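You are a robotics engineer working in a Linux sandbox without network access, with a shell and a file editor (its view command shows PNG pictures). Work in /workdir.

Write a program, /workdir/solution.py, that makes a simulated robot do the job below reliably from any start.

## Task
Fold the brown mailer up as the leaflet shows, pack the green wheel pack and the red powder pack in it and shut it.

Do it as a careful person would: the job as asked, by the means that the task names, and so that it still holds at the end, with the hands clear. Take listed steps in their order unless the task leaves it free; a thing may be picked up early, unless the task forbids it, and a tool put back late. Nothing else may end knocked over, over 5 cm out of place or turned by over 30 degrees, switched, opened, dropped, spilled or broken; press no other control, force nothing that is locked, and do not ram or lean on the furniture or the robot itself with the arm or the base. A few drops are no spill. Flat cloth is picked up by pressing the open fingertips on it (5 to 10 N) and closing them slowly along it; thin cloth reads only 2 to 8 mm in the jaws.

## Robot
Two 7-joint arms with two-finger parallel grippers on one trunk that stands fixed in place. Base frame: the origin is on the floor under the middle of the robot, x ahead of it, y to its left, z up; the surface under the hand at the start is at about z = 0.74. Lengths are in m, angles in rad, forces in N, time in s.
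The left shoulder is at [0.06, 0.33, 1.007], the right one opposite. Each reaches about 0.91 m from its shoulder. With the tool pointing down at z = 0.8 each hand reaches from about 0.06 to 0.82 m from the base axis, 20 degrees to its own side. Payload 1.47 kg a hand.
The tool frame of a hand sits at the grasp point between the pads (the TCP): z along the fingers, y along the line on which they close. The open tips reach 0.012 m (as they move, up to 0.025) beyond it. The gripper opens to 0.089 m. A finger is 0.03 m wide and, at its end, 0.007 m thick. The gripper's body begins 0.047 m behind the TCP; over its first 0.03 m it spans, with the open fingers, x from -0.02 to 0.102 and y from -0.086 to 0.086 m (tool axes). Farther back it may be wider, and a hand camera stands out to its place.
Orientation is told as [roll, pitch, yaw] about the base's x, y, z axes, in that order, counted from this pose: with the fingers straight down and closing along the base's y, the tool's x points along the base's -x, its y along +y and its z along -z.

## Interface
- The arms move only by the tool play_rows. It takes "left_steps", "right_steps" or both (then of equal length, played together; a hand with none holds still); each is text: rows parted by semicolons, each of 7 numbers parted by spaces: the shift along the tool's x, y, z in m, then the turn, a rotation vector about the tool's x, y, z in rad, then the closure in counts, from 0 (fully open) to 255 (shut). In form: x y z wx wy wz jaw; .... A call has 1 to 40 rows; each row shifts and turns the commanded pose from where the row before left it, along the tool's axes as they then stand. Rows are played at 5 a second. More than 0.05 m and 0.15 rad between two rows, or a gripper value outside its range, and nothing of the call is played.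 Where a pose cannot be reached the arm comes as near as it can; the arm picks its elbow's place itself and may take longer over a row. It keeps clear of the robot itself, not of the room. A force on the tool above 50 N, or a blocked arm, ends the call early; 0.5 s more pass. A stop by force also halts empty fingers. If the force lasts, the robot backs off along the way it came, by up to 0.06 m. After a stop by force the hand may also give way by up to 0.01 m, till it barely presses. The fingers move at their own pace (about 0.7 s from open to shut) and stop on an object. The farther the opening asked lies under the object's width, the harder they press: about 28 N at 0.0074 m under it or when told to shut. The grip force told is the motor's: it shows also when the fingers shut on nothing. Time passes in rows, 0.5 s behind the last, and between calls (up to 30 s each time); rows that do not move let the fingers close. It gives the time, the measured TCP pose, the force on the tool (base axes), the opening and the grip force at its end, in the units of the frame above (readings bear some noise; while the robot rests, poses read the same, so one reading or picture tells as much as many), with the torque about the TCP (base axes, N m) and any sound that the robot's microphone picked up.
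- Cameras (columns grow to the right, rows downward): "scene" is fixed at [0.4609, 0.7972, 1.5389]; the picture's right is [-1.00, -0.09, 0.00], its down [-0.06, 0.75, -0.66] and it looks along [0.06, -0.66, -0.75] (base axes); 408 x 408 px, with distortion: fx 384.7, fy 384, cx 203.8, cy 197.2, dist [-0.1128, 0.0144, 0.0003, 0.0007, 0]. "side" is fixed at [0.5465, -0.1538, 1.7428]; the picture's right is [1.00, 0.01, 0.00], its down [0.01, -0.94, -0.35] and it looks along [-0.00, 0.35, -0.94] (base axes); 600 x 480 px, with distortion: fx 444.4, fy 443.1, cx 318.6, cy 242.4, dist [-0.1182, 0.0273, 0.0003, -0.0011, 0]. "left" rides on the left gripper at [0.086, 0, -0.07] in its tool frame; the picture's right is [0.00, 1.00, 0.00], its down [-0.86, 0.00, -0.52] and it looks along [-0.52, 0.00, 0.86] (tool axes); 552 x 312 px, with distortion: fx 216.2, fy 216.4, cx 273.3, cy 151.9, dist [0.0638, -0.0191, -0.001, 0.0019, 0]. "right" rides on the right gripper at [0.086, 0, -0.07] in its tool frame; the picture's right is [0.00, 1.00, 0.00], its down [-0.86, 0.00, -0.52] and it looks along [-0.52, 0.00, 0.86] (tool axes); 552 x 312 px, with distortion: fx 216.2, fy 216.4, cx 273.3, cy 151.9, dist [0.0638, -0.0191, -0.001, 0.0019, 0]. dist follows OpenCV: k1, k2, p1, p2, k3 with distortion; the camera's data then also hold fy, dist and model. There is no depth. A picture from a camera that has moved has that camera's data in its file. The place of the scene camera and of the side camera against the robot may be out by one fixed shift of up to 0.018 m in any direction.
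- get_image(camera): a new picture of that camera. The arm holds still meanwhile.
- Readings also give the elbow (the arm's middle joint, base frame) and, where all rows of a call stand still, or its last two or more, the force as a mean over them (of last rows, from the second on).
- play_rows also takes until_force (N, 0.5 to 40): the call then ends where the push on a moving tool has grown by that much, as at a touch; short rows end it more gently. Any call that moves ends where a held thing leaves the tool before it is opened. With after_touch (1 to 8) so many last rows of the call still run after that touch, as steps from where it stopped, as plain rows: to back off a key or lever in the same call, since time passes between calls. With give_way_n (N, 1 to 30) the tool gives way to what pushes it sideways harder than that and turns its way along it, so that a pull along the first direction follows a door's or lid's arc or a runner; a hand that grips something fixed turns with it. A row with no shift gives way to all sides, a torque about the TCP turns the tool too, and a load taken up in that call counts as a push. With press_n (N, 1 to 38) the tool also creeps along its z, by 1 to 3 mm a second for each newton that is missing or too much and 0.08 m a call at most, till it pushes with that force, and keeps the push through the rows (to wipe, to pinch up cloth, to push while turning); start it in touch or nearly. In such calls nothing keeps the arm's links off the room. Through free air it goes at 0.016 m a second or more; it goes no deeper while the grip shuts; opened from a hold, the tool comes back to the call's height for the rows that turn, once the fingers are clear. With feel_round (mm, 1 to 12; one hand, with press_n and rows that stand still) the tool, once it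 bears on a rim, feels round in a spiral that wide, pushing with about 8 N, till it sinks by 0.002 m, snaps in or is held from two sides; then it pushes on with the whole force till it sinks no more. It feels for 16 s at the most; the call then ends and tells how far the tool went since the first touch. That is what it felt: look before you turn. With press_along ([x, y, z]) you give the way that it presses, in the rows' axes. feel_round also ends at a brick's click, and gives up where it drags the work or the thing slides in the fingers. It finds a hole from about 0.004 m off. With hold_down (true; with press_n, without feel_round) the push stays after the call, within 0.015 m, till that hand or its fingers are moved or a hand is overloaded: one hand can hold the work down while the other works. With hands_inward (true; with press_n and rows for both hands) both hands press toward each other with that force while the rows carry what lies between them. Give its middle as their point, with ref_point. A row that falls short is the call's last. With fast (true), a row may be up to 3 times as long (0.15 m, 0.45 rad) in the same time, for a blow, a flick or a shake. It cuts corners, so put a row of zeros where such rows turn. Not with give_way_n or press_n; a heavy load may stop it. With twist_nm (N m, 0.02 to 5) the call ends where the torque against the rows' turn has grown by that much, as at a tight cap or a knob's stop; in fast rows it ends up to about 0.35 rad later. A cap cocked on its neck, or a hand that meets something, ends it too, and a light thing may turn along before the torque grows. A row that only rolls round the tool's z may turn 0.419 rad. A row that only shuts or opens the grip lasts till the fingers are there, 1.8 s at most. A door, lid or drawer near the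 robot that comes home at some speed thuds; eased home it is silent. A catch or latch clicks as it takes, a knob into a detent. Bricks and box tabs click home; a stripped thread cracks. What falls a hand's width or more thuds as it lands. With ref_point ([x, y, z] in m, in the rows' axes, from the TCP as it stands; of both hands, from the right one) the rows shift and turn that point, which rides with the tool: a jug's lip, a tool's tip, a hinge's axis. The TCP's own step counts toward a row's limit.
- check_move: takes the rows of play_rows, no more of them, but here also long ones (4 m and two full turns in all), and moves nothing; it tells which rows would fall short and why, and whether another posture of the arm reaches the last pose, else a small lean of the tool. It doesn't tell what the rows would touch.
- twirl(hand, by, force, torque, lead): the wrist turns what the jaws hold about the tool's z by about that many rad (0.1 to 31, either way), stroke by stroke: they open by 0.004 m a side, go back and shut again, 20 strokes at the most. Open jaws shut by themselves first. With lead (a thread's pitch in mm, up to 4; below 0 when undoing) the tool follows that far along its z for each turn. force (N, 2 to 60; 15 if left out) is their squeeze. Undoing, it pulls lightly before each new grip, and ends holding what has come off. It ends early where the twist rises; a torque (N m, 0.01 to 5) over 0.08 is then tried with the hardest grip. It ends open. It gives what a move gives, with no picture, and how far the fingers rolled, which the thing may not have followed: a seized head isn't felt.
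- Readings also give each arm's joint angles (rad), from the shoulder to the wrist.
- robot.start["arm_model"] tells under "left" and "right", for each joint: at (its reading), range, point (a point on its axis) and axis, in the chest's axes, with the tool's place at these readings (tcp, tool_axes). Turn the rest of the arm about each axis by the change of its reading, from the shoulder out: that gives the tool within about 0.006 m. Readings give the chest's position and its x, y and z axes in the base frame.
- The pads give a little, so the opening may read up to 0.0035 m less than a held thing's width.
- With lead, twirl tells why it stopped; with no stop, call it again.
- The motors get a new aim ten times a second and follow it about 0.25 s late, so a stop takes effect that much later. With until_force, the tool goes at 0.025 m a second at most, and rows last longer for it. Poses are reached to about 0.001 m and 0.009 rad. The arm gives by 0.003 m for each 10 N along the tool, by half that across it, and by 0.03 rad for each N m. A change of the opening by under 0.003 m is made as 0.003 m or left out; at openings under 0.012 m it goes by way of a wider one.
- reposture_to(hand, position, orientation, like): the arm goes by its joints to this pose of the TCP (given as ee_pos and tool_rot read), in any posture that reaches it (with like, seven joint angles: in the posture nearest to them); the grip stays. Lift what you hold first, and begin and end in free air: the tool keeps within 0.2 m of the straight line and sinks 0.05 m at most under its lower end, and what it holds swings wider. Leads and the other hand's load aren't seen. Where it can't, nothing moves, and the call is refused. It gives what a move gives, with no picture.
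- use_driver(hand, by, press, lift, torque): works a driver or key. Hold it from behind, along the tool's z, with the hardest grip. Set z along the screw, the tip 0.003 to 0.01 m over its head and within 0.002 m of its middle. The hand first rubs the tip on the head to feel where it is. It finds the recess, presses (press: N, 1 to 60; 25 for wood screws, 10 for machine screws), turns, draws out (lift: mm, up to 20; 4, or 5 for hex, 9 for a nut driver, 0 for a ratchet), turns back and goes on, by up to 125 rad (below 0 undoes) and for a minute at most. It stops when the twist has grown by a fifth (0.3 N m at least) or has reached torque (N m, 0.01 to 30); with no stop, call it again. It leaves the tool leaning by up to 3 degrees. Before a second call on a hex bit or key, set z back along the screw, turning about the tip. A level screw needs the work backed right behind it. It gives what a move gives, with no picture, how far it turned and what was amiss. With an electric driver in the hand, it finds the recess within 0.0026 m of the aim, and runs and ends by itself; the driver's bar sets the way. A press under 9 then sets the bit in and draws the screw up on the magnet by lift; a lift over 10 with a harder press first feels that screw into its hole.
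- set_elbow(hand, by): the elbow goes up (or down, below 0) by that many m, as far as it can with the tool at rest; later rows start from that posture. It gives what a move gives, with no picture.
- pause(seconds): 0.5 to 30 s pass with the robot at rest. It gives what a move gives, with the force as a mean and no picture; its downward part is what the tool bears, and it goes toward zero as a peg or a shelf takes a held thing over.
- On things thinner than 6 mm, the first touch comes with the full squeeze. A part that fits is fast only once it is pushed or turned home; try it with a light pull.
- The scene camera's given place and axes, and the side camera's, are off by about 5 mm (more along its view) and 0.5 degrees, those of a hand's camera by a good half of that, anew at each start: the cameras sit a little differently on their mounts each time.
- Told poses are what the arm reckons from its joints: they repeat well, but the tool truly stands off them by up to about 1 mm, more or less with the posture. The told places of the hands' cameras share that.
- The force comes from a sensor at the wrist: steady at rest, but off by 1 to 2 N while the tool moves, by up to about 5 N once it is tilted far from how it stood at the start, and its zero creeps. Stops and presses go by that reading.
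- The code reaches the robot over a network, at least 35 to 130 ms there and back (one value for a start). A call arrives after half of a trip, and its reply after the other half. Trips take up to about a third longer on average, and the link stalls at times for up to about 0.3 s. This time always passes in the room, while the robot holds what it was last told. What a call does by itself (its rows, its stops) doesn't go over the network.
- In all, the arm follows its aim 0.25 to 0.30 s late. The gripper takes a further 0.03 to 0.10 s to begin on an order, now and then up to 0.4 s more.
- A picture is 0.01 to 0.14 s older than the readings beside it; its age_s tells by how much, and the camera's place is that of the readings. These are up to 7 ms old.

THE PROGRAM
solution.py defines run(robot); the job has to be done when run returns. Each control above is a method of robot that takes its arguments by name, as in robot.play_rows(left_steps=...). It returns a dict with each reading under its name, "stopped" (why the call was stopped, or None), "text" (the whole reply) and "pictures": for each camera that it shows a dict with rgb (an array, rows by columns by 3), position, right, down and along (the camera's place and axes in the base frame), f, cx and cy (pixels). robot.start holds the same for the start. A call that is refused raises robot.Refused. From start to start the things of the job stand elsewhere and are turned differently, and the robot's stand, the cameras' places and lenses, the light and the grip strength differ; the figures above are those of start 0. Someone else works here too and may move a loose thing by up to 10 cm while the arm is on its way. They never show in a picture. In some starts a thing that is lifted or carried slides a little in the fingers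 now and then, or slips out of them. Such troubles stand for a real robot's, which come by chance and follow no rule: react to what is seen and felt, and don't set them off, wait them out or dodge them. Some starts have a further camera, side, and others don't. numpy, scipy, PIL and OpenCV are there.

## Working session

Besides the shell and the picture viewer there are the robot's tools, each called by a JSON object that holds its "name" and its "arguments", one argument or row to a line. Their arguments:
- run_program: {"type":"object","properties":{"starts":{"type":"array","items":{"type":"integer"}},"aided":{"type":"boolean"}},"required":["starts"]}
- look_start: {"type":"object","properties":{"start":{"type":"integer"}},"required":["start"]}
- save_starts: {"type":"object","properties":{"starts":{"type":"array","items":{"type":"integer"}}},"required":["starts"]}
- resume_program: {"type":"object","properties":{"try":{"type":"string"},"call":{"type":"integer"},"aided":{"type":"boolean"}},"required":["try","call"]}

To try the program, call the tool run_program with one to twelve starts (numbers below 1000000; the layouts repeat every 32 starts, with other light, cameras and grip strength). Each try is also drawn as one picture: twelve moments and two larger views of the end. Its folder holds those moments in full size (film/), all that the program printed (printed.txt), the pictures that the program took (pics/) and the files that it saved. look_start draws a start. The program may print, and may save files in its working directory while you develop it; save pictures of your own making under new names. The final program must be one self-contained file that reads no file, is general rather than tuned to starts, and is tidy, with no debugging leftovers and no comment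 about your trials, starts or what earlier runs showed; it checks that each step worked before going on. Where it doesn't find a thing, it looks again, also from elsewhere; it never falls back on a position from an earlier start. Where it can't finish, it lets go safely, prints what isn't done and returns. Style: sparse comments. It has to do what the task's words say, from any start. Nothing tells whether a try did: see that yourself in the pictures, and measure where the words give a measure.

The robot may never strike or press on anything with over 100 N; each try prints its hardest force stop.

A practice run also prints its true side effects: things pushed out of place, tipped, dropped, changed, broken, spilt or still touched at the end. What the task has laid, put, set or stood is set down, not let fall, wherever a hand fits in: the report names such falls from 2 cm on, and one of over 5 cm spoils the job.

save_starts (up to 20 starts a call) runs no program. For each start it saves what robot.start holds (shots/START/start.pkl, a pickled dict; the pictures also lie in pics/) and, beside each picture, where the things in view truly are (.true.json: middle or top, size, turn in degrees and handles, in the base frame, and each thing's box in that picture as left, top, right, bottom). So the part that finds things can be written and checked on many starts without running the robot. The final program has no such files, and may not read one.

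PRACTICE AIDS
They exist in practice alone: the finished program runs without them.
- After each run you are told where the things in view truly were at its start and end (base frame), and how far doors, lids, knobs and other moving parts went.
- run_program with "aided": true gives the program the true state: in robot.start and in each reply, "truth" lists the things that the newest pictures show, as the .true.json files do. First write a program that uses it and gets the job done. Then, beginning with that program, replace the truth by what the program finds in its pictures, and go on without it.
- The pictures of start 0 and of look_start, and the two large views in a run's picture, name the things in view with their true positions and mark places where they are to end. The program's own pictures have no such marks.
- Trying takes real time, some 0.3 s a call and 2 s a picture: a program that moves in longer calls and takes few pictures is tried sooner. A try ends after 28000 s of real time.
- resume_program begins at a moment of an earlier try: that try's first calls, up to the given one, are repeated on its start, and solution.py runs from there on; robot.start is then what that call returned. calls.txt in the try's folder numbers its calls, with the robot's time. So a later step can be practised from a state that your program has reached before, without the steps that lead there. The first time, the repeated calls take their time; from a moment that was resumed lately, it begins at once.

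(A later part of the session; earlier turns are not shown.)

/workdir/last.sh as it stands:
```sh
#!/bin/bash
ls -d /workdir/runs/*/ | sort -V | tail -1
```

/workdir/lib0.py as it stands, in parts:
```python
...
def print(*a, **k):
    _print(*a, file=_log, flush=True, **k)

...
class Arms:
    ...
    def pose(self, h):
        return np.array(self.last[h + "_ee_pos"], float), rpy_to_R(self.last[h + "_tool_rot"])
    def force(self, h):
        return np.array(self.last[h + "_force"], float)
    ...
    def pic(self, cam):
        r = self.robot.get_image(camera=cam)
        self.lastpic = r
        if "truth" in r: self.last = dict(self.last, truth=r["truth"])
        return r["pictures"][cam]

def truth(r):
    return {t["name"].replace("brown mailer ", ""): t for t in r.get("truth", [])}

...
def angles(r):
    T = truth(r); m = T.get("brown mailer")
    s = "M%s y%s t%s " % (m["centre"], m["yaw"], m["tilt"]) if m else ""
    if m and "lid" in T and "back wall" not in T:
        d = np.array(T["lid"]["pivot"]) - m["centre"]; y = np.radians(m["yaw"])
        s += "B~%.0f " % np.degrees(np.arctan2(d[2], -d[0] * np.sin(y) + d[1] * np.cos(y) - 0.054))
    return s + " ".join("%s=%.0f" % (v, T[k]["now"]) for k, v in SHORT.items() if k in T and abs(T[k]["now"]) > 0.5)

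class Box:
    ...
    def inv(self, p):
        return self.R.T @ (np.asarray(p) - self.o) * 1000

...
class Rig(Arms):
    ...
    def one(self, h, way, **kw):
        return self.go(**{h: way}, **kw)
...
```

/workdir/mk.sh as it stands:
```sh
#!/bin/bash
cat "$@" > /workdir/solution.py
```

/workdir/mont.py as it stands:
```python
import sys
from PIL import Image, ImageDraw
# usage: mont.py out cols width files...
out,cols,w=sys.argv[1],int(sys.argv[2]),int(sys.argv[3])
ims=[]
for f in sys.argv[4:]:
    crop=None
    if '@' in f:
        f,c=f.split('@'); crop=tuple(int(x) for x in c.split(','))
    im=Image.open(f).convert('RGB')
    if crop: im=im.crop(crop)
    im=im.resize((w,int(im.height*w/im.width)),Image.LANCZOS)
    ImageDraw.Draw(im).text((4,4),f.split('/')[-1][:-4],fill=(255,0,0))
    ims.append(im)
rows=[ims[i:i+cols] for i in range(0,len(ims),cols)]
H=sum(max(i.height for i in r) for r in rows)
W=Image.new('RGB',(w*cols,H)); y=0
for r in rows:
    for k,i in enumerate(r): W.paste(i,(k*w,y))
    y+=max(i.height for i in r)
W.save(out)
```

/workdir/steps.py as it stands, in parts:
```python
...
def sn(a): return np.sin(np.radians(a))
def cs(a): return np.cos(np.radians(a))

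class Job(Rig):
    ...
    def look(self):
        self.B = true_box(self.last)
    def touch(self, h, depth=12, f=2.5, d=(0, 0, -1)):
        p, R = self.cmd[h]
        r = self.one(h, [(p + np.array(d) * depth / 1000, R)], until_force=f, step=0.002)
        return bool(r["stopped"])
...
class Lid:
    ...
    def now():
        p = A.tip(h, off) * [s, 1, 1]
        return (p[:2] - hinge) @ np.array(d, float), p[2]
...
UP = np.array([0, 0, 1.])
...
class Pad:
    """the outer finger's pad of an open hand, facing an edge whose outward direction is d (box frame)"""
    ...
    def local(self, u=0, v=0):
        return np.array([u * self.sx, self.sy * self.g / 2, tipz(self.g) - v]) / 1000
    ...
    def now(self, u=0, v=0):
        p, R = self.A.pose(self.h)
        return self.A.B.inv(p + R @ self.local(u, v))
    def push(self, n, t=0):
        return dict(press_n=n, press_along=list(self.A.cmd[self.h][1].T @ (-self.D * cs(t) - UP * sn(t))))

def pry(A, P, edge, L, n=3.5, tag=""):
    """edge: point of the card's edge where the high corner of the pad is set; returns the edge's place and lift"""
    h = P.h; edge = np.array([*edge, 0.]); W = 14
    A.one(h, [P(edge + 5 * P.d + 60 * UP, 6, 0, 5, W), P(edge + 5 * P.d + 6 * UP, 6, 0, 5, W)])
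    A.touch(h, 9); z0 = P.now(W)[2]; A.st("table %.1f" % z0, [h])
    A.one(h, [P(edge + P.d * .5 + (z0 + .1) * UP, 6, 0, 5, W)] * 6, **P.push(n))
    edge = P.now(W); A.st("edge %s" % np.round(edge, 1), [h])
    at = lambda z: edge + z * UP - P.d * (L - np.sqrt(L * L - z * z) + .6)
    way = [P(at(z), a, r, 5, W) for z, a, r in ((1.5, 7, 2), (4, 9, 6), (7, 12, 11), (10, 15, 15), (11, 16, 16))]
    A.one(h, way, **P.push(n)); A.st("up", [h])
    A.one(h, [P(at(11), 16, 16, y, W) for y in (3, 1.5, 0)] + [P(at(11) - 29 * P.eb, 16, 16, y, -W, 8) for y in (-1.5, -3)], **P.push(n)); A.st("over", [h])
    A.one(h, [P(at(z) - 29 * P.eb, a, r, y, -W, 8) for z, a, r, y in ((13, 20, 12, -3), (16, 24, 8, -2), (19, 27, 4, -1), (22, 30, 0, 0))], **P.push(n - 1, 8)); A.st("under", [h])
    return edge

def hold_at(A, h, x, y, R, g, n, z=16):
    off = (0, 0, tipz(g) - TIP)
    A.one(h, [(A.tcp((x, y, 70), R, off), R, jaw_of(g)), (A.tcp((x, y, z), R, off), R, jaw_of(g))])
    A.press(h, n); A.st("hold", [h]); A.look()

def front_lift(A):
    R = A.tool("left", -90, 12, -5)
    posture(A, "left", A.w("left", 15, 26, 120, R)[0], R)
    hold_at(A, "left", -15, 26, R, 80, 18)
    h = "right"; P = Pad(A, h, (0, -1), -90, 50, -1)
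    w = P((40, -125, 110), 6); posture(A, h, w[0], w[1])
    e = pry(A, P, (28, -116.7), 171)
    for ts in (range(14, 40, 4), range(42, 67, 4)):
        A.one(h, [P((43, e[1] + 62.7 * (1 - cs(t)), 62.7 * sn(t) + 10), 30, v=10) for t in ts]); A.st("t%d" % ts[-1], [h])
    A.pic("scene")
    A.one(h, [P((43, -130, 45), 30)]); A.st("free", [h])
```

{"name": "resume_program", "arguments": {
  "try": "025_start4",
  "call": 8,
  "aided": true
}}

```text
start 4: the program ran to its end; ended at 48 s after 15 calls; force stops 0; side effects: ml box is still touched; ml box back is still touched; picture: runs/026_start4/film.png
truly, at the start (base frame, m): brown mailer middle [0.547, 0.012, 0.741], turned -104.0 degrees; green wheel pack middle [0.6, 0.312, 0.75], turned -20.0 degrees; brown mailer inside top [0.551, 0.011, 0.743], turned -104.0 degrees; red powder pack middle [0.57, -0.27, 0.749], turned 171.0 degrees; brown mailer left front ear middle [0.492, 0.133, 0.741], turned to -0.0 degrees (shut 90.0, open 0.0); brown mailer left inner wall middle [0.593, 0.19, 0.741], turned to 0.0 degrees (shut 90.0, open 0.0); brown mailer left wall top middle [0.584, 0.157, 0.741], turned to 0.0 degrees (shut 90.0, open 0.0); brown mailer left outer wall middle [0.576, 0.123, 0.741], turned to -0.0 degrees (shut 90.0, open 0.0); brown mailer front wall middle [0.465, 0.033, 0.741], turned to 0.0 degrees (shut 90.0, open 0.0); brown mailer left back ear middle [0.655, 0.092, 0.741], turned to 0.0 degrees (shut 90.0, open 0.0); brown mailer right front ear middle [0.44, -0.068, 0.741], turned to -0.0 degrees (shut 90.0, open 0.0); brown mailer right inner wall middle [0.502, -0.166, 0.741], turned to 0.0 degrees (shut 90.0, open 0.0); brown mailer right wall top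 middle [0.51, -0.133, 0.741], turned to 0.0 degrees (shut 90.0, open 0.0); brown mailer right outer wall middle [0.519, -0.099, 0.741], turned to -0.0 degrees (shut 90.0, open 0.0); brown mailer back wall middle [0.63, -0.009, 0.741], turned to -0.0 degrees (shut 90.0, open 0.0); brown mailer left lid wing middle [0.735, 0.062, 0.741], turned to 0.0 degrees (shut 90.0, open 0.0)
truly, at the end (base frame, m): brown mailer middle [0.497, -0.005, 0.741], turned -85.0 degrees; green wheel pack middle [0.6, 0.312, 0.75], turned -20.0 degrees; brown mailer inside top [0.501, -0.005, 0.743], turned -85.0 degrees; red powder pack middle [0.57, -0.27, 0.749], turned 171.0 degrees; brown mailer back wall middle [0.582, 0.003, 0.741], turned to 0.0 degrees (shut 90.0, open 0.0); brown mailer front wall middle [0.412, -0.013, 0.742], turned to 1.0 degrees (shut 90.0, open 0.0); brown mailer left outer wall middle [0.486, 0.109, 0.742], turned to 0.1 degrees (shut 90.0, open 0.0); brown mailer left back ear middle [0.571, 0.106, 0.742], turned to 0.2 degrees (shut 90.0, open 0.0); brown mailer right front ear middle [0.423, -0.116, 0.742], turned to 0.1 degrees (shut 90.0, open 0.0); brown mailer right outer wall middle [0.508, -0.12, 0.742], turned to 0.1 degrees (shut 90.0, open 0.0); brown mailer right back ear middle [0.59, -0.101, 0.742], turned to 0.2 degrees (shut 90.0, open 0.0); brown mailer left wall top middle [0.483, 0.144, 0.742], turned to -0.0 degrees (shut 90.0, open 0.0); brown mailer left front ear middle [0.404, 0.09, 0.742], turned to 0.0 degrees (shut 90.0, open 0.0); brown mailer lid middle [0.666, 0.01, 0.742], turned to 0.0 degrees (shut 90.0, open 0.0); brown mailer right wall top middle [0.511, -0.154, 0.742], turned to -0.0 degrees (shut 90.0, open 0.0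); brown mailer left lid wing middle [0.657, 0.105, 0.742], turned to 0.1 degrees (shut 90.0, open 0.0)
truly, parts that move: brown mailer left front ear turns from 90 (shut) to 0 (open) degrees: -0 at the start, -0.1 to -0 on the way, 0 at the end; brown mailer left inner wall turns from 90 (shut) to 0 (open) degrees: 0 at the start, 0 to 0 on the way, -0 at the end; brown mailer left wall top turns from 90 (shut) to 0 (open) degrees: 0 at the start, 0 to 0 on the way, -0 at the end; brown mailer left outer wall turns from 90 (shut) to 0 (open) degrees: -0 at the start, -0 to 0.1 on the way, 0.1 at the end; brown mailer front wall turns from 90 (shut) to 0 (open) degrees: 0 at the start, -0.1 to 6.5 on the way, 1 at the end; brown mailer left back ear turns from 90 (shut) to 0 (open) degrees: 0 at the start, 0 to 0.2 on the way, 0.2 at the end; brown mailer right front ear turns from 90 (shut) to 0 (open) degrees: -0 at the start, -0 to 0.1 on the way, 0.1 at the end; brown mailer right inner wall turns from 90 (shut) to 0 (open) degrees: 0 at the start, 0 to 0 on the way, -0 at the end
```

```bash
cd /workdir; cat > lg.sh <<'E'
#!/bin/bash
cut -c1-260 $(/workdir/last.sh)log.txt | sed 's/ oF.*| M/ M/; s/, 0.74[0-9]*\]/]/'
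E
chmod +x lg.sh; ./lg.sh
```

```text
posture left [0.52 0.34 0.   1.86 0.28 0.94 1.9 ] 0.0 got [0.503, 0.342, 0.023, 1.862, 0.274, 0.929, 1.906] None
hold       t=29 l[-12.   32.8  -6.7] F[-0.6  2.6 16.6] w84.6 M[0.486, -0.001] y-92.0 t0 
posture right [ 0.77 -0.03 -0.    2.38 -0.11  0.72  2.46] 0.0 got [0.642, -0.033, 0.122, 2.388, -0.113, 0.714, 2.461] None
table 0.6  t=36 r[ 43.8 -98.1   1.6] F[ 0.1 -0.1  0.1] w50.3 M[0.486, -0.001] y-92.0 t0 
edge [  27.7 -115.3    0.8] t=38 r[ 43.7 -91.5   1.8] F[-0.4 -3.   0.5] w51.1 M[0.486, -0.001] y-92.0 t0 
up         t=40 r[ 43.8 -90.   12.1] F[-0.2 -3.2 -1. ] w51.1 M[0.486, -0.002] y-92.0 t0 F=6
over       t=41 r[ 40.3 -91.1  13.9] F[ 0.8 -3.1 -0.9] w51.1 M[0.487, -0.002] y-92.0 t0 F=6
under      t=43 r[ 41.6 -87.9  30. ] F[ 0.2 -0.2  0.2] w50.3 M[0.497, -0.005] y-85.0 t0 F=1
t38        t=45 r[ 43.8 -74.7  50.1] F[ 0.3  0.  -0.2] w50.3 M[0.497, -0.005] y-85.0 t0 F=1
t66        t=47 r[ 43.2 -50.4  69.5] F[-0.1 -0.1 -0.6] w50.3 M[0.497, -0.005] y-85.0 t0 F=1
free       t=48 r[  43.6 -107.3   55.9] F[ 0.3 -0.4 -0.3] w50.3 M[0.497, -0.005] y-85.0 t0 F=1
```

```bash
cd /workdir; cut -c1-200 $(./last.sh)log.txt | grep -o '^[a-z0-9]* \|oF[^|]*' | paste - - ; ls $(./last.sh)film; cat $(./last.sh)calls.txt | cut -c1-200
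```

```text
posture 	hold 
oF[-0.1 -0.6 -0.2] 	posture 
table 	oF[-1.2  1.9 17.7] 
edge 	oF[-1.2  1.9 17.6] 
up 	oF[-1.1  1.9 17.6] 
over 	oF[-1.1  1.9 17.3] 
under 	oF[ 2.4 -0.6 16.9] 
t38 	oF[ 1.9 -1.  17.2] 
t66 	oF[ 2.  -1.3 17.2] 
free 	oF[ 1.9 -1.  17.1] 
00_0s.png
01_7s.png
02_12s.png
03_12s.png
04_19s.png
05_25s.png
06_32s.png
07_38s.png
08_45s.png
09_45s.png
10_47s.png
11_48s.png
1 3.8 s reposture_to
2 5.0 s play_rows
3 6.5 s play_rows
4 10.7 s reposture_to
5 12.0 s play_rows
6 13.6 s play_rows
7 19.4 s play_rows
8 21.6 s play_rows
9 24.0 s reposture_to
10 25.4 s play_rows
11 27.2 s play_rows
12 29.2 s play_rows
13 32.4 s reposture_to
14 34.6 s play_rows
15 36.2 s play_rows
16 38.0 s play_rows
17 39.6 s play_rows
18 41.2 s play_rows
19 42.7 s play_rows
20 44.7 s play_rows
21 46.7 s play_rows
22 46.8 s get_image
23 47.9 s play_rows
```

View /workdir/runs/026_start4/film.png

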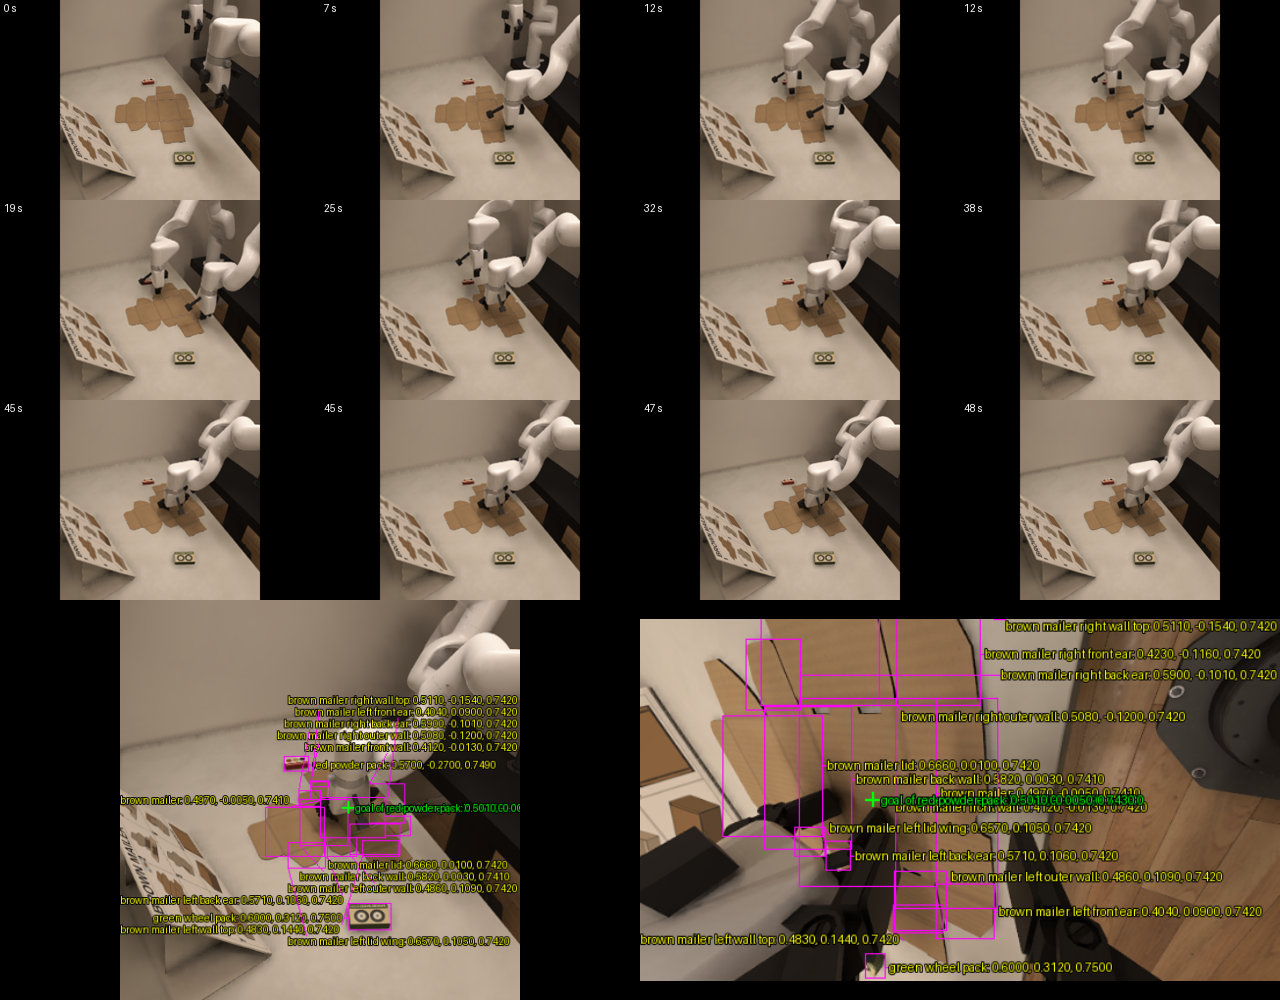

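```bash
cd /workdir; cat > exp/e15.py <<'E'
def run(robot):
    A = Job(robot); A.look(); h = "right"
    P = Pad(A, h, (0, -1), -90, 50, -1); W = 14; L = 171; n = 3.5
    edge = np.array([27.7, -115.3, .8])
    at = lambda z: edge + z * UP - P.d * (L - np.sqrt(L * L - z * z) + .6)
    def st(t):
        T = truth(A.last); print(t, "H", np.round(P.now(W), 1), "Lo", np.round(P.now(-W), 1), "Lo8", np.round(P.now(-W, 8), 1), "F", np.round(A.B.R.T @ A.force(h), 1), "oF", np.round(A.B.R.T @ A.force("left"), 1), angles(A.last), T.get("front wall", {}).get("centre"))
    st("start"); A.pic(h)
    for z, a, r, y in ((13, 20, 12, -3), (16, 24, 8, -2), (19, 27, 4, -1), (22, 30, 0, 0)):
        A.one(h, [P(at(z) - 29 * P.eb, a, r, y, -W, 8)], **P.push(n - 1, 8)); A.pic(h); st(z)
E
./mk.sh lib0.py kin.py steps.py exp/e15.py
```

```text
(no output)
```

{"name": "resume_program", "arguments": {
  "try": "026_start4",
  "call": 18,
  "aided": true
}}

```text
start 4: the program ran to its end; ended at 45 s after 9 calls; force stops 0; side effects: ml box is still touched; ml box back is still touched; picture: runs/027_start4/film.png
truly, at the start (base frame, m): brown mailer middle [0.547, 0.012, 0.741], turned -104.0 degrees; green wheel pack middle [0.6, 0.312, 0.75], turned -20.0 degrees; brown mailer inside top [0.551, 0.011, 0.743], turned -104.0 degrees; red powder pack middle [0.57, -0.27, 0.749], turned 171.0 degrees; brown mailer left front ear middle [0.492, 0.133, 0.741], turned to -0.0 degrees (shut 90.0, open 0.0); brown mailer left inner wall middle [0.593, 0.19, 0.741], turned to 0.0 degrees (shut 90.0, open 0.0); brown mailer left wall top middle [0.584, 0.157, 0.741], turned to 0.0 degrees (shut 90.0, open 0.0); brown mailer left outer wall middle [0.576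, 0.123, 0.741], turned to -0.0 degrees (shut 90.0, open 0.0); brown mailer front wall middle [0.465, 0.033, 0.741], turned to 0.0 degrees (shut 90.0, open 0.0); brown mailer left back ear middle [0.655, 0.092, 0.741], turned to 0.0 degrees (shut 90.0, open 0.0); brown mailer right front ear middle [0.44, -0.068, 0.741], turned to -0.0 degrees (shut 90.0, open 0.0); brown mailer right inner wall middle [0.502, -0.166, 0.741], turned to 0.0 degrees (shut 90.0, open 0.0); brown mailer right wall top middle [0.51, -0.133, 0.741], turned to 0.0 degrees (shut 90.0, open 0.0); brown mailer right outer wall middle [0.519, -0.099, 0.741], turned to -0.0 degrees (shut 90.0, open 0.0); brown mailer back wall middle [0.63, -0.009, 0.741], turned to -0.0 degrees (shut 90.0, open 0.0); brown mailer left lid wing middle [0.735, 0.062, 0.741], turned to 0.0 degrees (shut 90.0, open 0.0)
truly, at the end (base frame, m): brown mailer middle [0.492, -0.003, 0.741], turned -89.0 degrees; green wheel pack middle [0.6, 0.312, 0.75], turned -20.0 degrees; brown mailer inside top [0.496, -0.003, 0.743], turned -89.0 degrees; red powder pack middle [0.57, -0.27, 0.749], turned 171.0 degrees; brown mailer front wall middle [0.407, -0.005, 0.742], turned to 0.4 degrees (shut 90.0, open 0.0); brown mailer back wall middle [0.577, -0.002, 0.741], turned to 0.0 degrees (shut 90.0, open 0.0); brown mailer right front ear middle [0.41, -0.109, 0.742], turned to 0.0 degrees (shut 90.0, open 0.0); brown mailer left outer wall middle [0.489, 0.112, 0.742], turned to 0.1 degrees (shut 90.0, open 0.0); brown mailer left back ear middle [0.574, 0.102, 0.742], turned to 0.2 degrees (shut 90.0, open 0.0); brown mailer right back ear middle [0.578, -0.105, 0.742], turned to 0.3 degrees (shut 90.0, open 0.0);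 brown mailer right outer wall middle [0.494, -0.118, 0.742], turned to 0.1 degrees (shut 90.0, open 0.0); brown mailer left wall top middle [0.488, 0.146, 0.742], turned to -0.0 degrees (shut 90.0, open 0.0); brown mailer lid middle [0.661, 0.0, 0.742], turned to 0.0 degrees (shut 90.0, open 0.0); brown mailer left front ear middle [0.405, 0.099, 0.742], turned to 0.0 degrees (shut 90.0, open 0.0); brown mailer left lid wing middle [0.659, 0.095, 0.742], turned to 0.0 degrees (shut 90.0, open 0.0); brown mailer left inner wall middle [0.488, 0.181, 0.742], turned to -0.0 degrees (shut 90.0, open 0.0)
truly, parts that move: brown mailer left front ear turns from 90 (shut) to 0 (open) degrees: -0 at the start, -0 to -0 on the way, 0 at the end; brown mailer left inner wall turns from 90 (shut) to 0 (open) degrees: 0 at the start, 0 to 0 on the way, -0 at the end; brown mailer left wall top turns from 90 (shut) to 0 (open) degrees: 0 at the start, 0 to 0 on the way, -0 at the end; brown mailer left outer wall turns from 90 (shut) to 0 (open) degrees: -0 at the start, -0 to 0.1 on the way, 0.1 at the end; brown mailer front wall turns from 90 (shut) to 0 (open) degrees: 0 at the start, -0.1 to 6.5 on the way, 0.4 at the end; brown mailer left back ear turns from 90 (shut) to 0 (open) degrees: 0 at the start, 0 to 0.2 on the way, 0.2 at the end; brown mailer right front ear turns from 90 (shut) to 0 (open) degrees: -0 at the start, -0 to -0 on the way, 0 at the end; brown mailer right inner wall turns from 90 (shut) to 0 (open) degrees: 0 at the start, 0 to 0 on the way, -0 at the end
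```

```bash
cd /workdir; cut -c1-260 $(./last.sh)log.txt; ls $(./last.sh)pics; python3 mont.py v/a.png 2 800 $(./last.sh)pics/*right.png
```

```text
start H [  27.2 -118.4   11.9] Lo [  54.  -114.9    4.5] Lo8 [  56.3 -117.    11.8] F [ 0.8 -3.1 -0.9] oF [-1.1  1.9 17.3] M[0.487, -0.002, 0.741] y-92.0 t0 F=6 [0.402, 0.002, 0.745]
13 H [  26.  -114.1   13.7] Lo [  53.2 -110.6    8. ] Lo8 [  55.1 -113.3   15.3] F [-0.5 -0.1 -0.4] oF [ 1.5  0.4 16.6] M[0.492, -0.003, 0.741] y-89.0 t0  [0.407, -0.005, 0.742]
16 H [  28.1 -112.    12.9] Lo [  55.8 -109.5    9.3] Lo8 [  57.  -112.7   16.6] F [ 0.1  0.2 -0.1] oF [ 1.2 -0.1 16.8] M[0.492, -0.003, 0.741] y-89.0 t0  [0.407, -0.005, 0.742]
19 H [  28.7 -110.1   14.7] Lo [  56.6 -108.8   13.1] Lo8 [  57.2 -112.4   20.2] F [ 0.5  0.  -0.1] oF [ 0.8 -0.9 17.7] M[0.492, -0.003, 0.741] y-89.0 t0  [0.407, -0.005, 0.742]
22 H [  29.  -107.9   15.1] Lo [  57.  -108.    15.1] Lo8 [  57.  -112.    22.1] F [ 0.  -0.2 -0.2] oF [ 0.9 -1.1 17.9] M[0.492, -0.003, 0.741] y-89.0 t0  [0.407, -0.005, 0.742]
028_right.json
028_right.png
030_right.json
030_right.png
033_right.json
033_right.png
035_right.json
035_right.png
037_right.json
037_right.png
```

View /workdir/v/a.png

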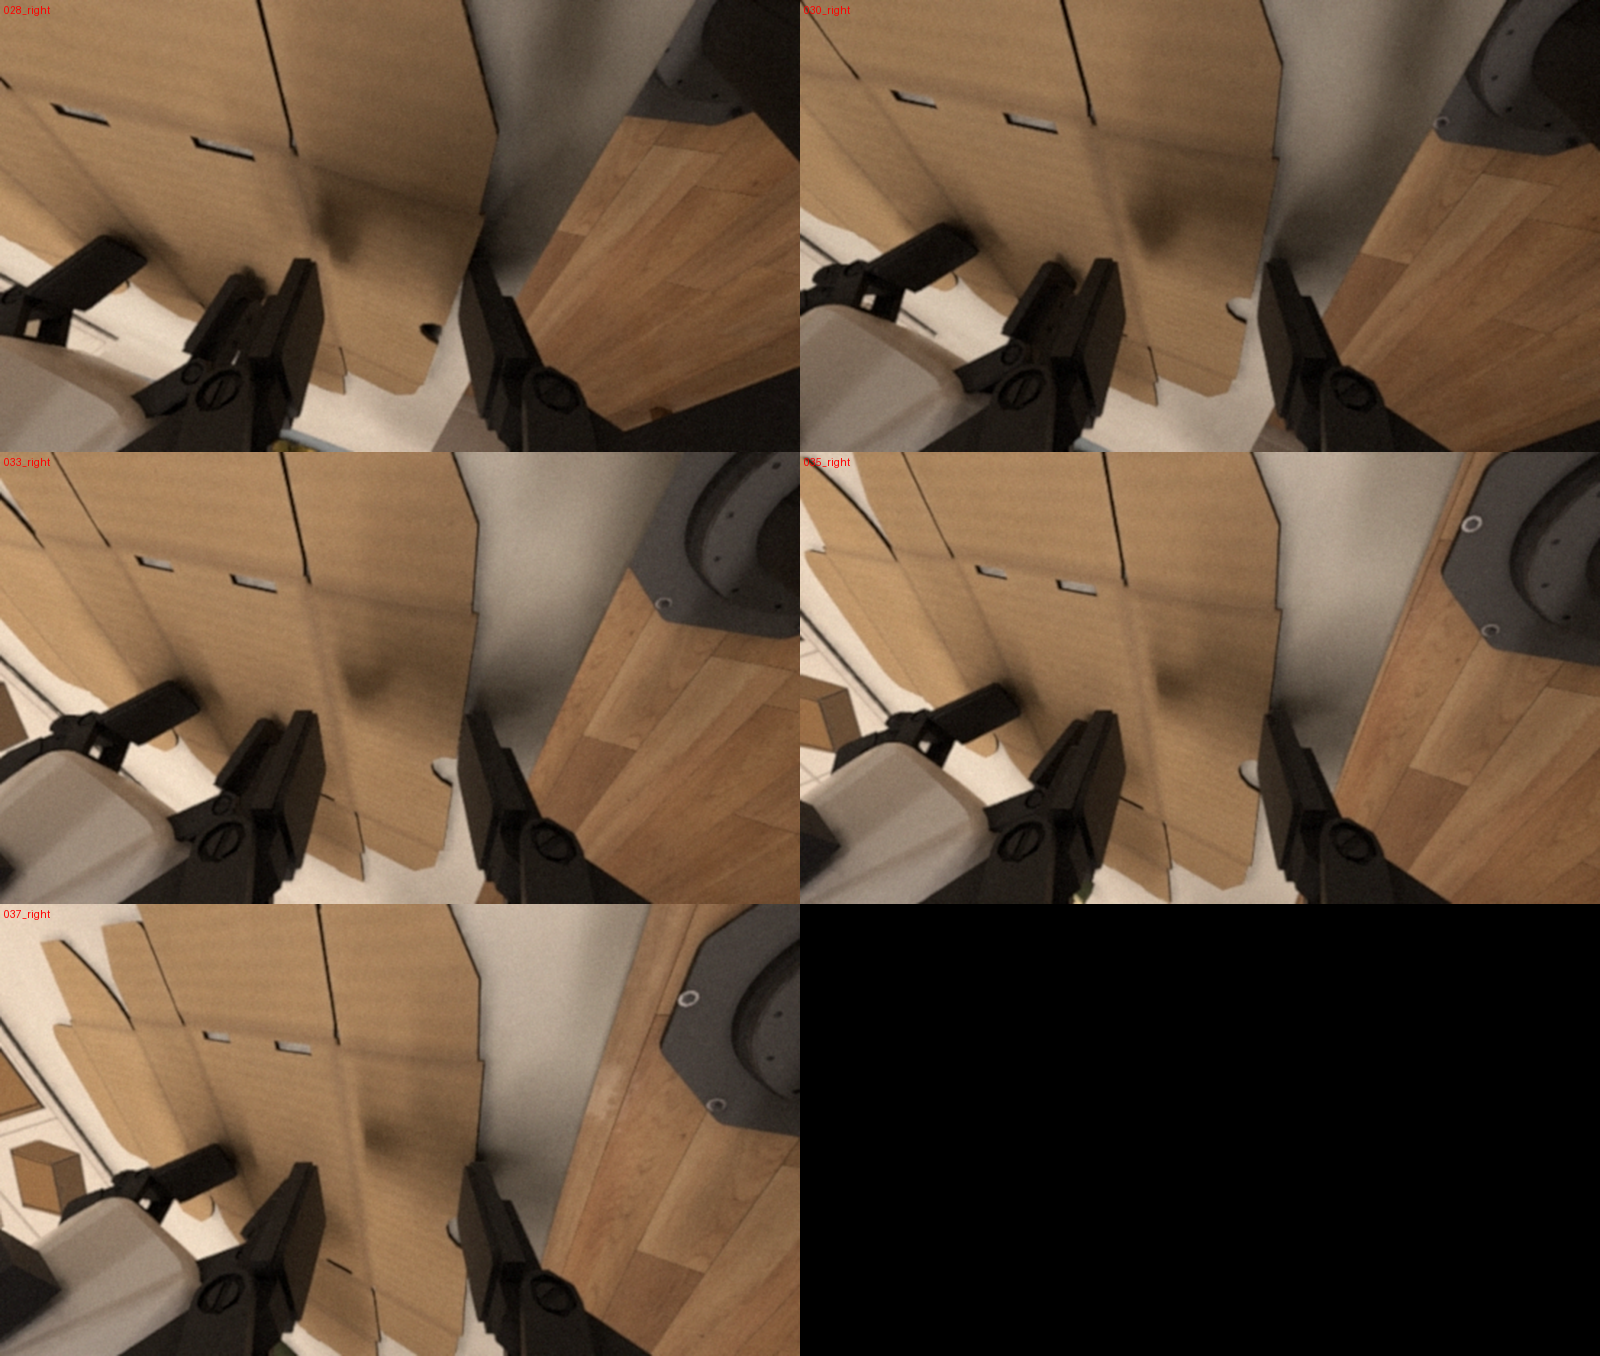

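```bash
cd /workdir; python3 - <<'E'
s=open('steps.py').read()
i=s.index('def pry(A, P'); j=s.index('def hold_at')
s=s[:i]+'''def pry(A, P, edge, L, top=30, n=3.2):
    """edge: point of the card's edge where the high corner of the pad is set; returns the edge's place"""
    h = P.h; edge = np.array([*edge, 0.]); W = 14
    A.one(h, [P(edge + 5 * P.d + 60 * UP, 6, 0, 5, W), P(edge + 5 * P.d + 6 * UP, 6, 0, 5, W)])
    A.touch(h, 9); z0 = P.now(W)[2]; A.st("table %.1f" % z0, [h])
    A.one(h, [P(edge + P.d * .5 + z0 * UP, 6, 0, 5, W)] * 6, **P.push(n))
    edge = P.now(W); A.st("edge %s" % np.round(edge, 1), [h])
    arc = lambda z: z * UP - P.d * (L - np.sqrt(L * L - z * z))
    way = [P(edge + arc(z) - .3 * P.d, a, r, y, W) for z, a, r, y in ((1.5, 7, 2, 5), (4, 9, 7, 5), (7, 12, 12, 5), (10, 15, 17, 5), (12, 17, 20, 5), (12, 17, 20, 3), (12, 17, 20, 1.5))]
    low = A.B.inv(way[-1][0] + way[-1][1] @ P.local(-W, 6)) - arc(9)
    way += [P(low + arc(z), a, r, y, -W, 6) for z, a, r, y in ((9, 17, 20, 0), (9, 18, 20, -2), (10, 22, 19, -3), (11.5, 26, 17, -3), (13, 30, 15, -3))]
    way += [P(low + arc(z), 30, np.interp(z, [13, 25], [15, 0]), np.interp(z, [13, 25], [-3, 0]), -W, 6) for z in np.arange(15, top + 1, 2.5)]
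    A.one(h, way, **P.push(n)); A.st("pried", [h]); print(P.now(-W, 6), low + arc(top))
    return edge

'''+s[j:]
i=s.index('    e = pry(A, P, (28')
s=s[:i]+'''    e = pry(A, P, (28, -116.7), 66, 30); A.pic(h)
    for ts in (range(30, 46, 3), range(48, 67, 4)):
        A.one(h, [P((43, -54 - 62.7 * cs(t), 62.7 * sn(t) + 2), 30, v=np.interp(t, [30, 45], [6, 10])) for t in ts]); A.st("t%d" % ts[-1], [h])
    A.pic(h)
    A.one(h, [P((43, -130, 45), 30)]); A.st("free", [h])
'''
open('steps.py','w').write(s)
E
cat > exp/e15.py <<'E'
def run(robot):
    A = Job(robot); A.look()
    h = "right"; P = Pad(A, h, (0, -1), -90, 50, -1)
    e = pry(A, P, (28, -116.7), 66, 30); A.pic(h)
    for ts in (range(30, 46, 3), range(48, 67, 4)):
        A.one(h, [P((43, -54 - 62.7 * cs(t), 62.7 * sn(t) + 2), 30, v=np.interp(t, [30, 45], [6, 10])) for t in ts]); A.st("t%d" % ts[-1], [h])
    A.pic(h)
    A.one(h, [P((43, -130, 45), 30)]); A.st("free", [h])
E
./mk.sh lib0.py kin.py steps.py exp/e15.py
cat > lg.sh <<'E'
#!/bin/bash
cut -c1-260 $(/workdir/last.sh)log.txt | sed 's/, 0.74[0-9]*\]/]/; s/  */ /g'
E
```

```text
(no output)
```

{"name": "resume_program", "arguments": {
  "try": "026_start4",
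  "call": 13,
  "aided": true
}}

```text
start 4: the program ran to its end; ended at 47 s after 9 calls; force stops 0; side effects: ml box is still touched; ml box back is still touched; picture: runs/028_start4/film.png
truly, at the start (base frame, m): brown mailer middle [0.547, 0.012, 0.741], turned -104.0 degrees; green wheel pack middle [0.6, 0.312, 0.75], turned -20.0 degrees; brown mailer inside top [0.551, 0.011, 0.743], turned -104.0 degrees; red powder pack middle [0.57, -0.27, 0.749], turned 171.0 degrees; brown mailer left front ear middle [0.492, 0.133, 0.741], turned to -0.0 degrees (shut 90.0, open 0.0); brown mailer left inner wall middle [0.593, 0.19, 0.741], turned to 0.0 degrees (shut 90.0, open 0.0); brown mailer left wall top middle [0.584, 0.157, 0.741], turned to 0.0 degrees (shut 90.0, open 0.0); brown mailer left outer wall middle [0.576, 0.123, 0.741], turned to -0.0 degrees (shut 90.0, open 0.0); brown mailer front wall middle [0.465, 0.033, 0.741], turned to 0.0 degrees (shut 90.0, open 0.0); brown mailer left back ear middle [0.655, 0.092, 0.741], turned to 0.0 degrees (shut 90.0, open 0.0); brown mailer right front ear middle [0.44, -0.068, 0.741], turned to -0.0 degrees (shut 90.0, open 0.0); brown mailer right inner wall middle [0.502, -0.166, 0.741], turned to 0.0 degrees (shut 90.0, open 0.0); brown mailer right wall top middle [0.51, -0.133, 0.741], turned to 0.0 degrees (shut 90.0, open 0.0); brown mailer right outer wall middle [0.519, -0.099, 0.741], turned to -0.0 degrees (shut 90.0, open 0.0); brown mailer back wall middle [0.63, -0.009, 0.741], turned to -0.0 degrees (shut 90.0, open 0.0); brown mailer left lid wing middle [0.735, 0.062, 0.741], turned to 0.0 degrees (shut 90.0, open 0.0)
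truly, at the end (base frame, m): brown mailer middle [0.489, -0.002, 0.741], turned -91.0 degrees; green wheel pack middle [0.6, 0.312, 0.75], turned -20.0 degrees; brown mailer inside top [0.493, -0.002, 0.743], turned -91.0 degrees; red powder pack middle [0.57, -0.27, 0.749], turned 171.0 degrees; brown mailer back wall middle [0.575, -0.003, 0.741], turned to 0.0 degrees (shut 90.0, open 0.0); brown mailer front wall middle [0.404, -0.001, 0.742], turned to 0.5 degrees (shut 90.0, open 0.0); brown mailer left back ear middle [0.575, 0.1, 0.742], turned to 0.0 degrees (shut 90.0, open 0.0); brown mailer left outer wall middle [0.491, 0.113, 0.742], turned to 0.1 degrees (shut 90.0, open 0.0); brown mailer right front ear middle [0.404, -0.105, 0.742], turned to 0.1 degrees (shut 90.0, open 0.0); brown mailer right back ear middle [0.572, -0.107, 0.742], turned to 0.3 degrees (shut 90.0, open 0.0); brown mailer right outer wall middle [0.488, -0.117, 0.742], turned to 0.2 degrees (shut 90.0, open 0.0); brown mailer left wall top middle [0.491, 0.148, 0.742], turned to -0.0 degrees (shut 90.0, open 0.0); brown mailer lid middle [0.659, -0.004, 0.742], turned to 0.0 degrees (shut 90.0, open 0.0); brown mailer left front ear middle [0.406, 0.102, 0.742], turned to 0.0 degrees (shut 90.0, open 0.0); brown mailer left lid wing middle [0.66, 0.091, 0.742], turned to 0.0 degrees (shut 90.0, open 0.0); brown mailer left inner wall middle [0.491, 0.182, 0.742], turned to -0.0 degrees (shut 90.0, open 0.0)
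truly, parts that move: brown mailer left front ear turns from 90 (shut) to 0 (open) degrees: -0 at the start, -0 to -0 on the way, 0 at the end; brown mailer left inner wall turns from 90 (shut) to 0 (open) degrees: 0 at the start, 0 to 0 on the way, -0 at the end; brown mailer left wall top turns from 90 (shut) to 0 (open) degrees: 0 at the start, 0 to 0 on the way, -0 at the end; brown mailer left outer wall turns from 90 (shut) to 0 (open) degrees: -0 at the start, -0 to 0.1 on the way, 0.1 at the end; brown mailer front wall turns from 90 (shut) to 0 (open) degrees: 0 at the start, -0.1 to 0.5 on the way, 0.5 at the end; brown mailer left back ear turns from 90 (shut) to 0 (open) degrees: 0 at the start, 0 to 0 on the way, 0 at the end; brown mailer right front ear turns from 90 (shut) to 0 (open) degrees: -0 at the start, -0 to 0.1 on the way, 0.1 at the end; brown mailer right inner wall turns from 90 (shut) to 0 (open) degrees: 0 at the start, 0 to 0 on the way, -0 at the end
```

```bash
cd /workdir; ./lg.sh
```

```text
table 0.6 t=35 r[ 44.1 -98.9 1.6] F[-0.3 -0.4 0.2] w50.3 oF[-1.1 2.1 17.6] | M[0.486, -0.001] y-92.0 t0 
edge [ 27.6 -115.3 0.7] t=37 r[ 43.7 -91.6 1.8] F[-1.2 -3.5 0.6] w51.1 oF[-1.2 2. 17.5] | M[0.486, -0.001] y-92.0 t0 
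pried t=42 r[ 42.1 -76.7 37.2] F[-0.3 -0.2 0.2] w50.3 oF[-0.3 -1.1 17.6] | M[0.489, -0.002] y-91.0 t0 
[ 56.0555 -102.0555 30.9739] [ 55.9656 -106.905 29.9551]
t45 t=44 r[ 42.3 -70.9 48.9] F[-0.2 -0. -0.4] w50.3 oF[-0.5 -1. 17.6] | M[0.489, -0.002] y-91.0 t0 
t64 t=46 r[ 42.3 -54.7 61.5] F[-0.4 -0.8 -0.5] w50.3 oF[-0.5 -1.1 17.3] | M[0.489, -0.002] y-91.0 t0 
free t=47 r[ 43.4 -107.5 56.8] F[-0.1 0.2 -0.1] w50.3 oF[-0.7 -1.1 17.3] | M[0.489, -0.002] y-91.0 t0 
```

```bash
cd /workdir; python3 - <<'E'
s=open('steps.py').read()
i=s.index('    way = [P(edge + arc(z) - .3'); j=s.index('    A.one(h, way, **P.push(n)); A.st("pried"')
s=s[:i]+'''    I = np.interp
    way = [P(edge + arc(z), I(z, [2, 12], [6, 16]), I(z, [2, 12], [0, 18]), 5, W) for z in np.arange(1, 12.1, 1)]
    way += [P(edge + arc(12), 16, 18, y, W) for y in (3.3, 1.5)]
    low = A.B.inv(way[-1][0] + way[-1][1] @ P.local(-W, 6)) - arc(9)
    way += [P(low + arc(9), 16, 18, y, -W, 6) for y in (0, -1.5, -3)]
    way += [P(low + arc(z), I(z, [9, 20], [16, 30]), I(z, [12, top], [18, 6]), -3, -W, 6) for z in np.arange(10, top + .1, 1.25)]
'''+s[j:]
open('steps.py','w').write(s)
E
./mk.sh lib0.py kin.py steps.py exp/e15.py
```

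```text
(no output)
```

{"name": "resume_program", "arguments": {
  "try": "026_start4",
  "call": 13,
  "aided": true
}}

```text
start 4: the program ran to its end; ended at 50 s after 9 calls; force stops 0; side effects: ml box is still touched; ml box back is still touched; picture: runs/029_start4/film.png
truly, at the start (base frame, m): brown mailer middle [0.547, 0.012, 0.741], turned -104.0 degrees; green wheel pack middle [0.6, 0.312, 0.75], turned -20.0 degrees; brown mailer inside top [0.551, 0.011, 0.743], turned -104.0 degrees; red powder pack middle [0.57, -0.27, 0.749], turned 171.0 degrees; brown mailer left front ear middle [0.492, 0.133, 0.741], turned to -0.0 degrees (shut 90.0, open 0.0); brown mailer left inner wall middle [0.593, 0.19, 0.741], turned to 0.0 degrees (shut 90.0, open 0.0); brown mailer left wall top middle [0.584, 0.157, 0.741], turned to 0.0 degrees (shut 90.0, open 0.0); brown mailer left outer wall middle [0.576, 0.123, 0.741], turned to -0.0 degrees (shut 90.0, open 0.0); brown mailer front wall middle [0.465, 0.033, 0.741], turned to 0.0 degrees (shut 90.0, open 0.0); brown mailer left back ear middle [0.655, 0.092, 0.741], turned to 0.0 degrees (shut 90.0, open 0.0); brown mailer right front ear middle [0.44, -0.068, 0.741], turned to -0.0 degrees (shut 90.0, open 0.0); brown mailer right inner wall middle [0.502, -0.166, 0.741], turned to 0.0 degrees (shut 90.0, open 0.0); brown mailer right wall top middle [0.51, -0.133, 0.741], turned to 0.0 degrees (shut 90.0, open 0.0); brown mailer right outer wall middle [0.519, -0.099, 0.741], turned to -0.0 degrees (shut 90.0, open 0.0); brown mailer back wall middle [0.63, -0.009, 0.741], turned to -0.0 degrees (shut 90.0, open 0.0); brown mailer left lid wing middle [0.735, 0.062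, 0.741], turned to 0.0 degrees (shut 90.0, open 0.0)
truly, at the end (base frame, m): brown mailer middle [0.489, -0.003, 0.741], turned -91.0 degrees; green wheel pack middle [0.6, 0.312, 0.75], turned -20.0 degrees; brown mailer inside top [0.493, -0.003, 0.743], turned -91.0 degrees; red powder pack middle [0.57, -0.27, 0.749], turned 171.0 degrees; brown mailer back wall middle [0.574, -0.004, 0.741], turned to 0.0 degrees (shut 90.0, open 0.0); brown mailer front wall middle [0.404, -0.001, 0.741], turned to 0.0 degrees (shut 90.0, open 0.0); brown mailer left back ear middle [0.574, 0.1, 0.742], turned to 0.0 degrees (shut 90.0, open 0.0); brown mailer left outer wall middle [0.49, 0.112, 0.742], turned to 0.0 degrees (shut 90.0, open 0.0); brown mailer right front ear middle [0.403, -0.105, 0.742], turned to 0.0 degrees (shut 90.0, open 0.0); brown mailer right back ear middle [0.571, -0.107, 0.742], turned to 0.4 degrees (shut 90.0, open 0.0); brown mailer right outer wall middle [0.487, -0.117, 0.742], turned to 0.1 degrees (shut 90.0, open 0.0); brown mailer left wall top middle [0.491, 0.147, 0.742], turned to -0.0 degrees (shut 90.0, open 0.0); brown mailer lid middle [0.658, -0.005, 0.742], turned to 0.0 degrees (shut 90.0, open 0.0); brown mailer left front ear middle [0.406, 0.102, 0.742], turned to 0.0 degrees (shut 90.0, open 0.0); brown mailer left lid wing middle [0.66, 0.09, 0.742], turned to 0.0 degrees (shut 90.0, open 0.0); brown mailer right wall top middle [0.487, -0.152, 0.742], turned to 0.0 degrees (shut 90.0, open 0.0)
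truly, parts that move: brown mailer left front ear turns from 90 (shut) to 0 (open) degrees: -0 at the start, -0 to -0 on the way, 0 at the end; brown mailer left inner wall turns from 90 (shut) to 0 (open) degrees: 0 at the start, 0 to 0 on the way, 0 at the end; brown mailer left wall top turns from 90 (shut) to 0 (open) degrees: 0 at the start, 0 to 0 on the way, -0 at the end; brown mailer left outer wall turns from 90 (shut) to 0 (open) degrees: -0 at the start, -0 to -0 on the way, 0 at the end; brown mailer front wall turns from 90 (shut) to 0 (open) degrees: 0 at the start, 0 to 0 on the way, 0 at the end; brown mailer left back ear turns from 90 (shut) to 0 (open) degrees: 0 at the start, 0 to 0 on the way, 0 at the end; brown mailer right front ear turns from 90 (shut) to 0 (open) degrees: -0 at the start, -0 to -0 on the way, 0 at the end; brown mailer right inner wall turns from 90 (shut) to 0 (open) degrees: 0 at the start, 0 to 0 on the way, 0 at the end
```

```bash
cd /workdir; ./lg.sh
```

```text
table 0.6 t=35 r[ 44.1 -98.9 1.6] F[-0.3 -0.4 0.2] w50.3 oF[-1.1 2.1 17.6] | M[0.486, -0.001] y-92.0 t0 
edge [ 27.6 -115.3 0.7] t=37 r[ 43.7 -91.6 1.8] F[-1.2 -3.5 0.6] w51.1 oF[-1.2 2. 17.5] | M[0.486, -0.001] y-92.0 t0 
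pried t=44 r[ 39.8 -78.8 39.9] F[-0.3 -0. -0.1] w50.3 oF[-0.5 -1.1 17.7] | M[0.489, -0.003] y-91.0 t0 
[ 55.785 -102.611 32.4335] [ 56.0768 -107.5474 30.8894]
t45 t=47 r[ 43.2 -70.7 49.2] F[-0.3 -0.5 -0.6] w50.3 oF[-0.4 -1.2 17.7] | M[0.489, -0.003] y-91.0 t0 
t64 t=48 r[ 43. -54.7 60.7] F[-0.4 -0.3 -0.4] w50.3 oF[-0.4 -1.2 17.7] | M[0.489, -0.003] y-91.0 t0 
free t=50 r[ 42.7 -106.8 57.2] F[-0.1 -0. -0.2] w50.3 oF[-0.3 -1.1 17.8] | M[0.489, -0.003] y-91.0 t0 
```

```bash
cd /workdir; python3 - <<'E'
s=open('steps.py').read()
s=s.replace('''    A.one(h, way, **P.push(n)); A.st("pried", [h]); print(P.now(-W, 6), low + arc(top))
''','''    off = np.zeros(3)
    for i in range(0, len(way), CH):
        A.one(h, [(p + off, R, j) for p, R, j in way[i:i + CH]], **P.push(n))
        off = A.pose(h)[0] - way[i:i + CH][-1][0]
        print(i + CH, "H", np.round(P.now(W), 1), "Lo", np.round(P.now(-W), 1), "off", np.round(A.B.R.T @ off * 1000, 1), "F", np.round(A.B.R.T @ A.force(h), 1), "oF", np.round(A.B.R.T @ A.force("left"), 1), angles(A.last), truth(A.last).get("front wall", {}).get("centre"))
''')
s=s.replace("def pry(A","CH = 3\ndef pry(A")
open('steps.py','w').write(s)
E
cat > exp/e15.py <<'E'
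def run(robot):
    A = Job(robot); A.look()
    h = "right"; P = Pad(A, h, (0, -1), -90, 50, -1)
    e = pry(A, P, (28, -116.7), 66, 30); A.pic(h)
E
./mk.sh lib0.py kin.py steps.py exp/e15.py
```

```text
(no output)
```

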